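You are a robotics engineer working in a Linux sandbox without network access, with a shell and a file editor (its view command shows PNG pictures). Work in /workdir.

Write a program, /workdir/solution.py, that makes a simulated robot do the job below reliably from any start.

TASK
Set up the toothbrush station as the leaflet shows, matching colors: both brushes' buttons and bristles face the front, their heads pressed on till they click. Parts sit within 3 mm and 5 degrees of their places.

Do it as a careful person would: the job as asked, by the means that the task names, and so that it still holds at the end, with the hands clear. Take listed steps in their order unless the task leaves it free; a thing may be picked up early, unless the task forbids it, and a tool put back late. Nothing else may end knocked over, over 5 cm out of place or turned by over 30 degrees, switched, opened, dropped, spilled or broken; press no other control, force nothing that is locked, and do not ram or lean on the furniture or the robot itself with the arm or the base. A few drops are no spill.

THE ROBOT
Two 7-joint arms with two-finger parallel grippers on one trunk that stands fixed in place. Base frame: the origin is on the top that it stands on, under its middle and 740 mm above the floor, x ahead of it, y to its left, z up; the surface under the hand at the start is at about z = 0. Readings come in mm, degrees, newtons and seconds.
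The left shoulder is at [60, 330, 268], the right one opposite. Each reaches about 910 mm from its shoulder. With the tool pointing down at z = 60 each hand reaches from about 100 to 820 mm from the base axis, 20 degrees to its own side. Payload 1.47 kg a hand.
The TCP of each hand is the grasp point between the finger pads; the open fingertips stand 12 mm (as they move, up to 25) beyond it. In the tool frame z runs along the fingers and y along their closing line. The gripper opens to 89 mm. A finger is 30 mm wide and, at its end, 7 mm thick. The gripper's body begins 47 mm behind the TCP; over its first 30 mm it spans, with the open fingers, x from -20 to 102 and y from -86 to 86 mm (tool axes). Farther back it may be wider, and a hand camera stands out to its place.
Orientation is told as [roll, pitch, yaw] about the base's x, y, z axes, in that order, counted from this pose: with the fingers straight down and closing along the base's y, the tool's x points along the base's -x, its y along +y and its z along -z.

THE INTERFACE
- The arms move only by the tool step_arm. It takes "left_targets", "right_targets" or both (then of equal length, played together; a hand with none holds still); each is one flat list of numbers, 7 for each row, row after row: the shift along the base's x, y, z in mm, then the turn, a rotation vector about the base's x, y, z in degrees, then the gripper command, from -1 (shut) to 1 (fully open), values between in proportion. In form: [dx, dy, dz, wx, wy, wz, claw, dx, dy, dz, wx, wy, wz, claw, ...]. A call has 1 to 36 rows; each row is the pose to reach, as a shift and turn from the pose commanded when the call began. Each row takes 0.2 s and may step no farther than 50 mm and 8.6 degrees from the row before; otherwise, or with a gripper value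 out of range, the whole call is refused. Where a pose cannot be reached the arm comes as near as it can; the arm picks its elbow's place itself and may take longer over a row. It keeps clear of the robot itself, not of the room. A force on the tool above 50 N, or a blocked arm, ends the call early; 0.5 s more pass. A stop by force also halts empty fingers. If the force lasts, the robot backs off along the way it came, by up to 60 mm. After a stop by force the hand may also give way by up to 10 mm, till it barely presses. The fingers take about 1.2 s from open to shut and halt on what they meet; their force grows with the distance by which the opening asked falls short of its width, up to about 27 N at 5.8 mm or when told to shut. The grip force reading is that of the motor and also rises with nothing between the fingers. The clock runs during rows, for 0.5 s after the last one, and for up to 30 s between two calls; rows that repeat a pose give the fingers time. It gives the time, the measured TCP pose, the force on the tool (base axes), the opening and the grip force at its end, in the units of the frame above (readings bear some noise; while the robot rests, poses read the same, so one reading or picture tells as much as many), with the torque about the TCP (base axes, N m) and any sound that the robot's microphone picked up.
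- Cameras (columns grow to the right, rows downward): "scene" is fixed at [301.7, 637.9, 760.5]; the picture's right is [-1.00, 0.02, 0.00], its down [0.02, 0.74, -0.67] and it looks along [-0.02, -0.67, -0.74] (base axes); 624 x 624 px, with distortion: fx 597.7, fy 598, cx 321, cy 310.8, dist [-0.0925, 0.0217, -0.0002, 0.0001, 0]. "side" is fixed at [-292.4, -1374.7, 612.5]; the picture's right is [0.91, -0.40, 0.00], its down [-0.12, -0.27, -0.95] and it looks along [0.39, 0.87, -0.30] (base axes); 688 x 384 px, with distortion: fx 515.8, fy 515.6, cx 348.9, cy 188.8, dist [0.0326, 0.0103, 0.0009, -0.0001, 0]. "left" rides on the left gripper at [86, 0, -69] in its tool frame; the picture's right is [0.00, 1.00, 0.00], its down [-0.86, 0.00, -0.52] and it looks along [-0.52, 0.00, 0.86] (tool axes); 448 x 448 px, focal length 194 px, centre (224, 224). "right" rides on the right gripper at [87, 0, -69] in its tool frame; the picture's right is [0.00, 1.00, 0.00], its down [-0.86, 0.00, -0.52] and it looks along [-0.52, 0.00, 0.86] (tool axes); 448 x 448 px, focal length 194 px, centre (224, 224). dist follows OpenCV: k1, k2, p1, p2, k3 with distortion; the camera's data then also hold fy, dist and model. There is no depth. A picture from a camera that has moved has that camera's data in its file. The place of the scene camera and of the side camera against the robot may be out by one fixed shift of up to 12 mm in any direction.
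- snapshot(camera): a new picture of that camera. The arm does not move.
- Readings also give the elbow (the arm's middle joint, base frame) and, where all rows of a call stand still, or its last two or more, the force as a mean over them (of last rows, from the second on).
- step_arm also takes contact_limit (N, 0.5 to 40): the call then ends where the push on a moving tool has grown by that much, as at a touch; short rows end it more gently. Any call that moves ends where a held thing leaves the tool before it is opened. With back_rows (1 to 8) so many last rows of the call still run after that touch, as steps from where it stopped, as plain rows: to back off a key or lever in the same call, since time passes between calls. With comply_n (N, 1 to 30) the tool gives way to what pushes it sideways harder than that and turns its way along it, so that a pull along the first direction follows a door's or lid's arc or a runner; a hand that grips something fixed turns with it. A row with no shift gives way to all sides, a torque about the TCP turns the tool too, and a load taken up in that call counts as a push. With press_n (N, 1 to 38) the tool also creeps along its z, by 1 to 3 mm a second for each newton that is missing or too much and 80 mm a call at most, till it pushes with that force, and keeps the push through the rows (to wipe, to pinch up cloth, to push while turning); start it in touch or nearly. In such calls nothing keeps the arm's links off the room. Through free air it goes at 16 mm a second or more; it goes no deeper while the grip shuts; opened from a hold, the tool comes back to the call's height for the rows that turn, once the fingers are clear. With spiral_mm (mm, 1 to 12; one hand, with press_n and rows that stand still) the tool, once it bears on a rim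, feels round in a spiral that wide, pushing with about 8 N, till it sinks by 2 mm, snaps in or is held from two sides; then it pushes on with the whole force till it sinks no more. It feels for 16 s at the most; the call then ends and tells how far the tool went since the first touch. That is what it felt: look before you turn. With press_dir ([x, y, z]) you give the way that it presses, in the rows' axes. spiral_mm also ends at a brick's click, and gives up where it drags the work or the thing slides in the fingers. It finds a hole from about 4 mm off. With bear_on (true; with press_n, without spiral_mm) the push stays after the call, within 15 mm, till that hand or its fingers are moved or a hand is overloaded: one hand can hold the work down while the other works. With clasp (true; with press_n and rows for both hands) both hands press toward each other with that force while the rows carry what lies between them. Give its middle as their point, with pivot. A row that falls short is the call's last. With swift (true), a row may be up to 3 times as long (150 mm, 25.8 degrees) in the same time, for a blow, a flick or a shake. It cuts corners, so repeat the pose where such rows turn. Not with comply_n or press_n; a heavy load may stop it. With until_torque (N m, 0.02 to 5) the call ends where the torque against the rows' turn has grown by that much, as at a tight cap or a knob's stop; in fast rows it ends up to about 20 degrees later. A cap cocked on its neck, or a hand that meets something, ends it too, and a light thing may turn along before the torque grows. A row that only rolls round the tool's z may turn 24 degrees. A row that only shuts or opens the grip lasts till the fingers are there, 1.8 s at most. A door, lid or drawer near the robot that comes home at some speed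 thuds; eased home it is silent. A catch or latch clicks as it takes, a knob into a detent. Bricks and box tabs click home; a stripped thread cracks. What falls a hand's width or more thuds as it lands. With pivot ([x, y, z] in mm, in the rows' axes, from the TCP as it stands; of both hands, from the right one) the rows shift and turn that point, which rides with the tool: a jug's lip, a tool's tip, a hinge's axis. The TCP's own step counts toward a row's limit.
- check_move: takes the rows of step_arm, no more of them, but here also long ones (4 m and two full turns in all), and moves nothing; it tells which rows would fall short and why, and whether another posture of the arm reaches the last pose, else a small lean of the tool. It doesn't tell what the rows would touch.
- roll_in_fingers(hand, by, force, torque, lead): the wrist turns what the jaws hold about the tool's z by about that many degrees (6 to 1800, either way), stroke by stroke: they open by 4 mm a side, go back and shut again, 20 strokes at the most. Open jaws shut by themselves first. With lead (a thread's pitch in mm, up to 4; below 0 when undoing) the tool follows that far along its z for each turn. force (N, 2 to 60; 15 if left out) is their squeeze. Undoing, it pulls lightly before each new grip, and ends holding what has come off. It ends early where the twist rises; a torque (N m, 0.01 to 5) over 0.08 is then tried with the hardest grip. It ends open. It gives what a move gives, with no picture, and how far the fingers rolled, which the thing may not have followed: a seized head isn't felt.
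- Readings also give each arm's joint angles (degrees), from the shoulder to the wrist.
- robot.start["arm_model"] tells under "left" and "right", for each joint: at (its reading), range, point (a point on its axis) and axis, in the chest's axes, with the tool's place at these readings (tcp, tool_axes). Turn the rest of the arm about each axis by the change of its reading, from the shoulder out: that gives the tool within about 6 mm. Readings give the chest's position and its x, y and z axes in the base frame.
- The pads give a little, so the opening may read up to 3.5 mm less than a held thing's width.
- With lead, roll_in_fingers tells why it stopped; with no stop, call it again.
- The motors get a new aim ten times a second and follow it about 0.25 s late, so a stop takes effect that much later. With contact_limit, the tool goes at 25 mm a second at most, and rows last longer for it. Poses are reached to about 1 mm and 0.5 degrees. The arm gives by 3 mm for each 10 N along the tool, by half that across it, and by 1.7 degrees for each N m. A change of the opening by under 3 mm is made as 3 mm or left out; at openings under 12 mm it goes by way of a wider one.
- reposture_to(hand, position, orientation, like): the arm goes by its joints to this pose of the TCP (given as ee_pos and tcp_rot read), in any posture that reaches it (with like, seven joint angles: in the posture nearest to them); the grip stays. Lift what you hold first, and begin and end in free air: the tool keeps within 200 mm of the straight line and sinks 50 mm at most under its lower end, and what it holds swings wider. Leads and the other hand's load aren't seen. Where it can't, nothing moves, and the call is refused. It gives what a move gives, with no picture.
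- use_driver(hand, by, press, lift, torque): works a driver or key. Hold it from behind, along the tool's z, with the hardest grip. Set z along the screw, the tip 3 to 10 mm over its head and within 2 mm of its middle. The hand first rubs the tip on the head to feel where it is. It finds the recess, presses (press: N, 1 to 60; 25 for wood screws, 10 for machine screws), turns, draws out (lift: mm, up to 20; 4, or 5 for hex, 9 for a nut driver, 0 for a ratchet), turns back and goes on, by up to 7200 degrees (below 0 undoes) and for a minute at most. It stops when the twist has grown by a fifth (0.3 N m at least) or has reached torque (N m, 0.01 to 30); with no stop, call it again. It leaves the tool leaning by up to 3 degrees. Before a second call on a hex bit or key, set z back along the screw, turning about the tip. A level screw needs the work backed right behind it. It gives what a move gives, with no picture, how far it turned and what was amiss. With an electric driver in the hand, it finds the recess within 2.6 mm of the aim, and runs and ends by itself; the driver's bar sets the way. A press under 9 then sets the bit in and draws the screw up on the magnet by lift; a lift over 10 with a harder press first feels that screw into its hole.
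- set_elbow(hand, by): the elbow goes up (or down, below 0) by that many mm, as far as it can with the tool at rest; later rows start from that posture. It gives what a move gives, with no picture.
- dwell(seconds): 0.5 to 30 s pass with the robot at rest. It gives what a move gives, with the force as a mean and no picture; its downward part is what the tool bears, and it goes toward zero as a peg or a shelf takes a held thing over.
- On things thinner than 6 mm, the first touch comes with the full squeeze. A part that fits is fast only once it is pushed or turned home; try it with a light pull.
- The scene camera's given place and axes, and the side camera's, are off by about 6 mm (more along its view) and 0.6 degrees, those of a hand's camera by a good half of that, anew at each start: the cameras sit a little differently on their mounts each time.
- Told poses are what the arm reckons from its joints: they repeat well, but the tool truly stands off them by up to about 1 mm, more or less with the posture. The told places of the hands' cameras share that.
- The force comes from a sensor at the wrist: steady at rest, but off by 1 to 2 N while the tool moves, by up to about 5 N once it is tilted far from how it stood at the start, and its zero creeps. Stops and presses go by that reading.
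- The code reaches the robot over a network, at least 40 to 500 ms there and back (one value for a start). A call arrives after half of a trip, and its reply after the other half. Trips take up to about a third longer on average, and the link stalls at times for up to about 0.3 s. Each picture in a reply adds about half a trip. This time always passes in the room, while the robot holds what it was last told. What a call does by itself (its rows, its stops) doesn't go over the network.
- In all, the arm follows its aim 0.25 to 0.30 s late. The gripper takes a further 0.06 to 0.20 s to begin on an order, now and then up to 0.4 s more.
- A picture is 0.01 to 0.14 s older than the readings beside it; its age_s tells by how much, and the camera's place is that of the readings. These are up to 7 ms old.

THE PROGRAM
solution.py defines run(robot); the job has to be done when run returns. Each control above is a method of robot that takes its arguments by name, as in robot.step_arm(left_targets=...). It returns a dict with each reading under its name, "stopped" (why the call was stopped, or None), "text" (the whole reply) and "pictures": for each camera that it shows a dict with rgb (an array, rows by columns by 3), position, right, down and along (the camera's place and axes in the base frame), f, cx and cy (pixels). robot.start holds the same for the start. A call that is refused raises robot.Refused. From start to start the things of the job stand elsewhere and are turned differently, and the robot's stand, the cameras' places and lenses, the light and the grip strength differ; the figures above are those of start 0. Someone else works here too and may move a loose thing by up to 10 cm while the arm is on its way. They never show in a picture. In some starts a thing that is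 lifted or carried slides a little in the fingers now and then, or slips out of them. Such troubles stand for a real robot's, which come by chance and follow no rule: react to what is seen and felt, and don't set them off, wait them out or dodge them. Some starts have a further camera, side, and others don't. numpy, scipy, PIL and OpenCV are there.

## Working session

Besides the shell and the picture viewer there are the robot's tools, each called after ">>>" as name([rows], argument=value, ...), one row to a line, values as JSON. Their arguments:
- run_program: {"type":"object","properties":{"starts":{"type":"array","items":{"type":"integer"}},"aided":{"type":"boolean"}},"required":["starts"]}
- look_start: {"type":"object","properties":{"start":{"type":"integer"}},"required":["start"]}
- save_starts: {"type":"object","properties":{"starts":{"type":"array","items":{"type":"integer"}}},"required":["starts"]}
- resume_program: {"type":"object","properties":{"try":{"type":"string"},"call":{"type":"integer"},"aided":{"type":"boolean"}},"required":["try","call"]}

Start 0 reads:
time_s: 0.0
left_ee_pos: [381.6, 88.9, 350.7]
left_tcp_rot: [0.1, -0.1, -0.1]
left_contact_force: [0.0, 0.0, 0.0]
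left_wrist_torque: [0.0, 0.0, 0.0]
left_finger_gap: 88.8
left_finger_force: 0.1
left_joint angles: [48.1, -15.0, -9.5, 112.2, -2.6, 82.6, -140.8]
left_elbow: [49.1, 355.0, 564.0]
right_ee_pos: [327.7, -214.9, 356.1]
right_tcp_rot: [0.0, 0.0, 0.0]
right_contact_force: [0.0, 0.0, 0.0]
right_wrist_torque: [0.0, 0.0, 0.0]
right_finger_gap: 88.8
right_finger_force: 0.2
right_joint angles: [61.3, -41.1, -24.5, 127.0, -15.8, 91.4, -138.0]
right_elbow: [3.9, -478.2, 520.1]
chest position: [-0.1, 0.1, 268.1]
chest axes: [[1.0, 0.0004, 0.0], [-0.0004, 1.0, 0.0], [0.0, 0.0, 1.0]]
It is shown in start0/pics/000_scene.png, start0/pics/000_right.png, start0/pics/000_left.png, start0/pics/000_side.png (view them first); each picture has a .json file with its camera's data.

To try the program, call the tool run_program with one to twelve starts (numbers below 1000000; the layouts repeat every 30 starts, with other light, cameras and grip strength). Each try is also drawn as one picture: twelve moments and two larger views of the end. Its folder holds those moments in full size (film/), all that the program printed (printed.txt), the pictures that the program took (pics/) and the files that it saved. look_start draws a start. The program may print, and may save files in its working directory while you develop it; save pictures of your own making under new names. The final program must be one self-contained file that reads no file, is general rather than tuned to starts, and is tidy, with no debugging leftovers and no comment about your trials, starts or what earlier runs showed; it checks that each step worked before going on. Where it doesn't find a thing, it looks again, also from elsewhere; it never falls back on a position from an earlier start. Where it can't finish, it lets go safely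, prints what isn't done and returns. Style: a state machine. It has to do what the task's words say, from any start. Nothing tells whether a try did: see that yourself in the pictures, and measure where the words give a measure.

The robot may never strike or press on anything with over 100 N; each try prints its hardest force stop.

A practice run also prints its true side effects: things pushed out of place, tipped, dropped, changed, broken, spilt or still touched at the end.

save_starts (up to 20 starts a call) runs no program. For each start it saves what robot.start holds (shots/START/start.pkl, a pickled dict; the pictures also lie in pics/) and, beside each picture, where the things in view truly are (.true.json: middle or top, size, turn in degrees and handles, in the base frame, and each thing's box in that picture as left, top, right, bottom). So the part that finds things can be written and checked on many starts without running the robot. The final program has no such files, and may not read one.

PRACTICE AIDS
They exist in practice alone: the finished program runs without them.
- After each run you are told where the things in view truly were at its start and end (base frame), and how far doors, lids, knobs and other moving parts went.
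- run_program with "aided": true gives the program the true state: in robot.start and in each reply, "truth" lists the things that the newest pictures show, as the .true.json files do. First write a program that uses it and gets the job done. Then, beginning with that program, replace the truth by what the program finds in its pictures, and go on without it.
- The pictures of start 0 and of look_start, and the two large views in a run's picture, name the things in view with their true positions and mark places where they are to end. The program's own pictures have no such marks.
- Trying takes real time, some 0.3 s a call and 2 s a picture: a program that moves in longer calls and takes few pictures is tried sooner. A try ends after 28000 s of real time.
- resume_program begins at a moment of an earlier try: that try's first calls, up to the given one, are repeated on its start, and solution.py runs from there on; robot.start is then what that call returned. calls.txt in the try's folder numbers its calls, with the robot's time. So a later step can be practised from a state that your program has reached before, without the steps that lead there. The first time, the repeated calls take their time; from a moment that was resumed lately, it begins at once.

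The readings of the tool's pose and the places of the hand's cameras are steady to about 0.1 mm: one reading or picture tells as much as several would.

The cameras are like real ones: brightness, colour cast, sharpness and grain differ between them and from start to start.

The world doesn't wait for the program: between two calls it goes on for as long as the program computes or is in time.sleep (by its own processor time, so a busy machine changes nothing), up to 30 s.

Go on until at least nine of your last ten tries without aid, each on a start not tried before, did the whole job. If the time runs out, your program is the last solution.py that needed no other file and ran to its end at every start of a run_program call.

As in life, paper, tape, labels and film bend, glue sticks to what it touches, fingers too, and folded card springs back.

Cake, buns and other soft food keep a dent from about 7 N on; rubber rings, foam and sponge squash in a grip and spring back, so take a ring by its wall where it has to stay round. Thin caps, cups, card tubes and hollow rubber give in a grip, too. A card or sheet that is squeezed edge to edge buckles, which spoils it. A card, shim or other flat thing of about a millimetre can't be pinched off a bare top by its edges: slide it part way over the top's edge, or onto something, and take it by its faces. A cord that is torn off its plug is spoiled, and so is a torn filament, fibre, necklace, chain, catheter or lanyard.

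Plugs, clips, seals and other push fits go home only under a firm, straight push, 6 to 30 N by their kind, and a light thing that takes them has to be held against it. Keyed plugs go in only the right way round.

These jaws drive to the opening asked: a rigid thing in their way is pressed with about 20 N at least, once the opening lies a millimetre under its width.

```bash
cd /workdir; ls -laR . | head -50; cat start0/pics/*.json
```

```text
.:
total 16
drwxr-xr-x  4 agent agent 4096 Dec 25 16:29 .
drwxr-xr-x 22 root  root  4096 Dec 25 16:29 ..
drwxr-xr-x  2 agent agent 4096 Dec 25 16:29 pics
drwxr-xr-x  3 agent agent 4096 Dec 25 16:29 start0

./pics:
total 8
drwxr-xr-x 2 agent agent 4096 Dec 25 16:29 .
drwxr-xr-x 4 agent agent 4096 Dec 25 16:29 ..

./start0:
total 12
drwxr-xr-x 3 agent agent 4096 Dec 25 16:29 .
drwxr-xr-x 4 agent agent 4096 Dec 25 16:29 ..
drwxr-xr-x 2 agent agent 4096 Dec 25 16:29 pics

./start0/pics:
total 1444
drwxr-xr-x 2 agent agent   4096 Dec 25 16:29 .
drwxr-xr-x 3 agent agent   4096 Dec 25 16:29 ..
-rw-r--r-- 1 agent agent    188 Jan  1  1970 000_left.json
-rw-r--r-- 1 agent agent 297535 Jan  1  1970 000_left.png
-rw-r--r-- 1 agent agent    191 Jan  1  1970 000_right.json
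-rw-r--r-- 1 agent agent 269753 Jan  1  1970 000_right.png
-rw-r--r-- 1 agent agent    274 Jan  1  1970 000_scene.json
-rw-r--r-- 1 agent agent 492888 Jan  1  1970 000_scene.png
-rw-r--r-- 1 agent agent    274 Jan  1  1970 000_side.json
-rw-r--r-- 1 agent agent 386569 Jan  1  1970 000_side.png
{"position": [295.2, 88.5, 418.4], "right": [-0.0, 1.0, 0.0012], "down": [0.8546, -0.0005, 0.5194], "along": [0.5194, 0.001, -0.8546], "f": 193.8, "cx": 224.0, "cy": 224.0, "age_s": 0.025}{"position": [240.7, -214.6, 425.4], "right": [-0.0019, 1.0, -0.0007], "down": [0.856, 0.002, 0.5171], "along": [0.5171, 0.0004, -0.856], "f": 193.8, "cx": 224.0, "cy": 224.0, "age_s": 0.049}{"position": [301.7, 637.9, 760.5], "right": [-0.9997, 0.0233, 0.0], "down": [0.0173, 0.7397, -0.6727], "along": [-0.0157, -0.6725, -0.7399], "f": 597.7, "cx": 321.0, "cy": 310.8, "fy": 598.0, "dist": [-0.0925, 0.0217, -0.0002, 0.0001, 0], "model": "radial", "age_s": 0.042}{"position": [-292.4, -1374.7, 612.5], "right": [0.9146, -0.4043, 0.0], "down": [-0.1199, -0.2712, -0.955], "along": [0.3861, 0.8735, -0.2965], "f": 515.8, "cx": 348.9, "cy": 188.8, "fy": 515.6, "dist": [0.0326, 0.0103, 0.0009, -0.0001, 0], "model": "radial", "age_s": 0.03}
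```

View /workdir/start0/pics/000_scene.png

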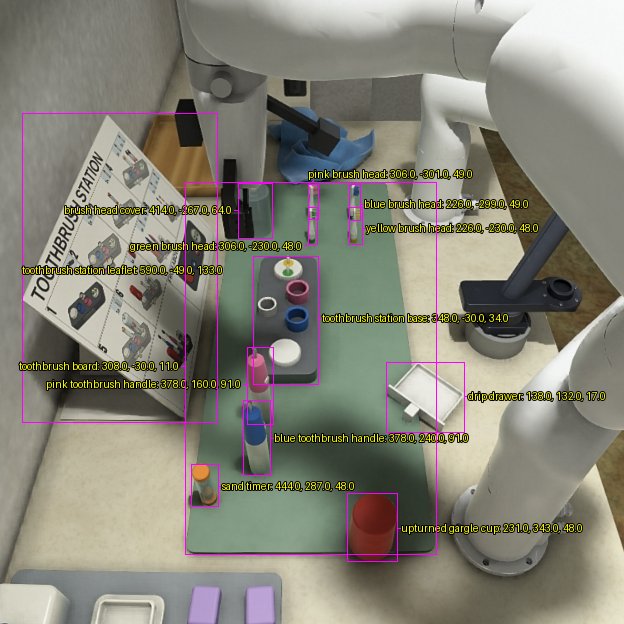

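View /workdir/start0/pics/000_right.png

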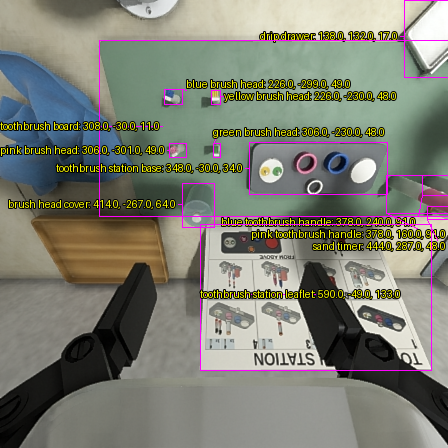

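View /workdir/start0/pics/000_left.png

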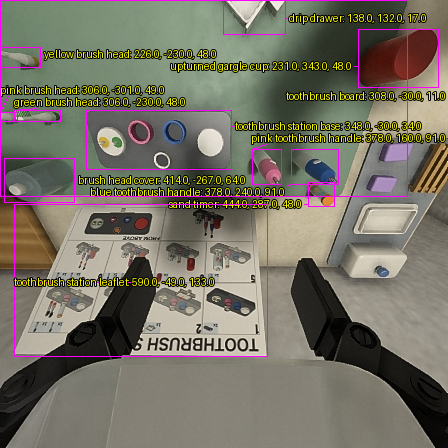

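View /workdir/start0/pics/000_side.png

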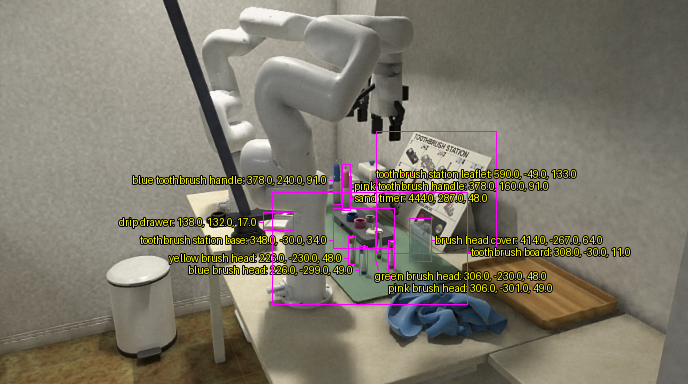

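>>> save_starts(starts=[0,1,2,3,4,5,6,7,8,9,10,11,12,13,14,15,16,17,18,19])

```text
shots/0: start.pkl, pics/000_scene.true.json, pics/000_right.true.json, pics/000_left.true.json, pics/000_side.true.json
shots/1: start.pkl, pics/000_scene.true.json, pics/000_right.true.json, pics/000_left.true.json, pics/000_side.true.json
shots/2: start.pkl, pics/000_scene.true.json, pics/000_right.true.json, pics/000_left.true.json, pics/000_side.true.json
shots/3: start.pkl, pics/000_scene.true.json, pics/000_right.true.json, pics/000_left.true.json, pics/000_side.true.json
shots/4: start.pkl, pics/000_scene.true.json, pics/000_right.true.json, pics/000_left.true.json, pics/000_side.true.json
shots/5: start.pkl, pics/000_scene.true.json, pics/000_right.true.json, pics/000_left.true.json, pics/000_side.true.json
shots/6: start.pkl, pics/000_scene.true.json, pics/000_right.true.json, pics/000_left.true.json, pics/000_side.true.json
shots/7: start.pkl, pics/000_scene.true.json, pics/000_right.true.json, pics/000_left.true.json, pics/000_side.true.json
shots/8: start.pkl, pics/000_scene.true.json, pics/000_right.true.json, pics/000_left.true.json, pics/000_side.true.json
shots/9: start.pkl, pics/000_scene.true.json, pics/000_right.true.json, pics/000_left.true.json, pics/000_side.true.json
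shots/10: start.pkl, pics/000_scene.true.json, pics/000_right.true.json, pics/000_left.true.json, pics/000_side.true.json
shots/11: start.pkl, pics/000_scene.true.json, pics/000_right.true.json, pics/000_left.true.json, pics/000_side.true.json
shots/12: start.pkl, pics/000_scene.true.json, pics/000_right.true.json, pics/000_left.true.json, pics/000_side.true.json
shots/13: start.pkl, pics/000_scene.true.json, pics/000_right.true.json, pics/000_left.true.json, pics/000_side.true.json
shots/14: start.pkl, pics/000_scene.true.json, pics/000_right.true.json, pics/000_left.true.json, pics/000_side.true.json
shots/15: start.pkl, pics/000_scene.true.json, pics/000_right.true.json, pics/000_left.true.json, pics/000_side.true.json
shots/16: start.pkl, pics/000_scene.true.json, pics/000_right.true.json, pics/000_left.true.json, pics/000_side.true.json
shots/17: start.pkl, pics/000_scene.true.json, pics/000_right.true.json, pics/000_left.true.json, pics/000_side.true.json
shots/18: start.pkl, pics/000_scene.true.json, pics/000_right.true.json, pics/000_left.true.json, pics/000_side.true.json
shots/19: start.pkl, pics/000_scene.true.json, pics/000_right.true.json, pics/000_left.true.json, pics/000_side.true.json
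```

```bash
cd /workdir; ls -R shots | head -40; cat shots/0/pics/*scene*.true.json; nproc; free -g; python3 -c "import cv2, scipy, numpy, sys; print(cv2.__version__, scipy.__version__, numpy.__version__, sys.version)"; pip list 2>/dev/null
```

```text
shots:
0
1
10
11
12
13
14
15
16
17
18
19
2
3
4
5
6
7
8
9

shots/0:
pics
start.pkl

shots/0/pics:
000_left.json
000_left.png
000_left.true.json
000_right.json
000_right.png
000_right.true.json
000_scene.json
000_scene.png
000_scene.true.json
000_side.json
000_side.png
000_side.true.json

{"time_s": 0.0, "things": [{"name": "blue toothbrush handle", "centre": [378.0, 240.0, 91.0], "size": [28.0, 28.0, 165.0], "yaw": -70.0, "tilt": 0, "foot_top_z": [8.0, 173.0], "box": [243, 400, 270, 475]}, {"name": "pink toothbrush handle", "centre": [378.0, 160.0, 91.0], "size": [28.0, 28.0, 165.0], "yaw": -115.0, "tilt": 0, "foot_top_z": [8.0, 174.0], "box": [247, 347, 273, 424]}, {"name": "green brush head", "centre": [306.0, -230.0, 48.0], "size": [14.0, 18.0, 78.0], "yaw": -90.0, "tilt": 0, "foot_top_z": [9.0, 87.0], "box": [308, 207, 317, 244]}, {"name": "yellow brush head", "centre": [226.0, -230.0, 48.0], "size": [14.0, 18.0, 78.0], "yaw": -90.0, "tilt": 0, "foot_top_z": [9.0, 87.0], "box": [349, 207, 362, 244]}, {"name": "brush head cover", "centre": [414.0, -267.0, 64.0], "size": [58.0, 58.0, 110.0], "yaw": 28.0, "tilt": 0, "foot_top_z": [9.0, 120.0], "box": [238, 183, 272, 238]}, {"name": "upturned gargle cup", "centre": [231.0, 343.0, 48.0], "size": [56.0, 56.0, 80.0], "yaw": 135.0, "tilt": 0, "foot_top_z": [8.0, 88.0], "box": [347, 493, 397, 561]}, {"name": "sand timer", "centre": [444.0, 287.0, 48.0], "size": [22.0, 22.0, 80.0], "yaw": 100.0, "tilt": 0, "foot_top_z": [8.0, 88.0], "box": [191, 464, 218, 506]}, {"name": "drip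 drawer", "centre": [138.0, 132.0, 17.0], "size": [100.0, 96.0, 19.0], "yaw": 140.0, "tilt": 7, "foot_top_z": [0.0, 34.0], "box": [386, 362, 464, 432]}, {"name": "blue brush head", "centre": [226.0, -299.0, 49.0], "size": [14.0, 18.0, 78.0], "yaw": -110.0, "tilt": 0, "foot_top_z": [9.0, 88.0], "box": [349, 184, 360, 220]}, {"name": "pink brush head", "centre": [306.0, -301.0, 49.0], "size": [14.0, 18.0, 78.0], "yaw": -65.0, "tilt": 0, "foot_top_z": [9.0, 88.0], "box": [308, 184, 318, 219]}, {"name": "toothbrush station base", "centre": [348.0, -30.0, 34.0], "size": [260.0, 100.0, 50.0], "yaw": -90.0, "tilt": 0, "foot_top_z": [9.0, 59.0], "box": [253, 256, 318, 384]}, {"name": "toothbrush station leaflet", "centre": [590.0, -49.0, 133.0], "size": [420.0, 193.0, 265.0], "yaw": -90.0, "tilt": 0, "foot_top_z": [0.0, 265.0], "box": [22, 113, 217, 422]}, {"name": "toothbrush board", "centre": [308.0, -30.0, 11.0], "size": [780.0, 320.0, 21.0], "yaw": -90.0, "tilt": 0, "foot_top_z": [0.0, 23.0], "box": [185, 182, 436, 554]}]}2
               total        used        free      shared  buff/cache   available
Mem:               3           0           3           0           0           3
Swap:              0           0           0
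4.12.0 1.16.1 2.3.5 3.13.15 (main, Aug  5 2026, 12:25:43) [GCC 15.3.0]
```

>>> save_starts(starts=[20,21,22,23,24,25,26,27,28,29])

```text
shots/20: start.pkl, pics/000_scene.true.json, pics/000_right.true.json, pics/000_left.true.json, pics/000_side.true.json
shots/21: start.pkl, pics/000_scene.true.json, pics/000_right.true.json, pics/000_left.true.json, pics/000_side.true.json
shots/22: start.pkl, pics/000_scene.true.json, pics/000_right.true.json, pics/000_left.true.json, pics/000_side.true.json
shots/23: start.pkl, pics/000_scene.true.json, pics/000_right.true.json, pics/000_left.true.json, pics/000_side.true.json
shots/24: start.pkl, pics/000_scene.true.json, pics/000_right.true.json, pics/000_left.true.json, pics/000_side.true.json
shots/25: start.pkl, pics/000_scene.true.json, pics/000_right.true.json, pics/000_left.true.json, pics/000_side.true.json
shots/26: start.pkl, pics/000_scene.true.json, pics/000_right.true.json, pics/000_left.true.json, pics/000_side.true.json
shots/27: start.pkl, pics/000_scene.true.json, pics/000_right.true.json, pics/000_left.true.json, pics/000_side.true.json
shots/28: start.pkl, pics/000_scene.true.json, pics/000_right.true.json, pics/000_left.true.json, pics/000_side.true.json
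shots/29: start.pkl, pics/000_scene.true.json, pics/000_right.true.json, pics/000_left.true.json, pics/000_side.true.json
```

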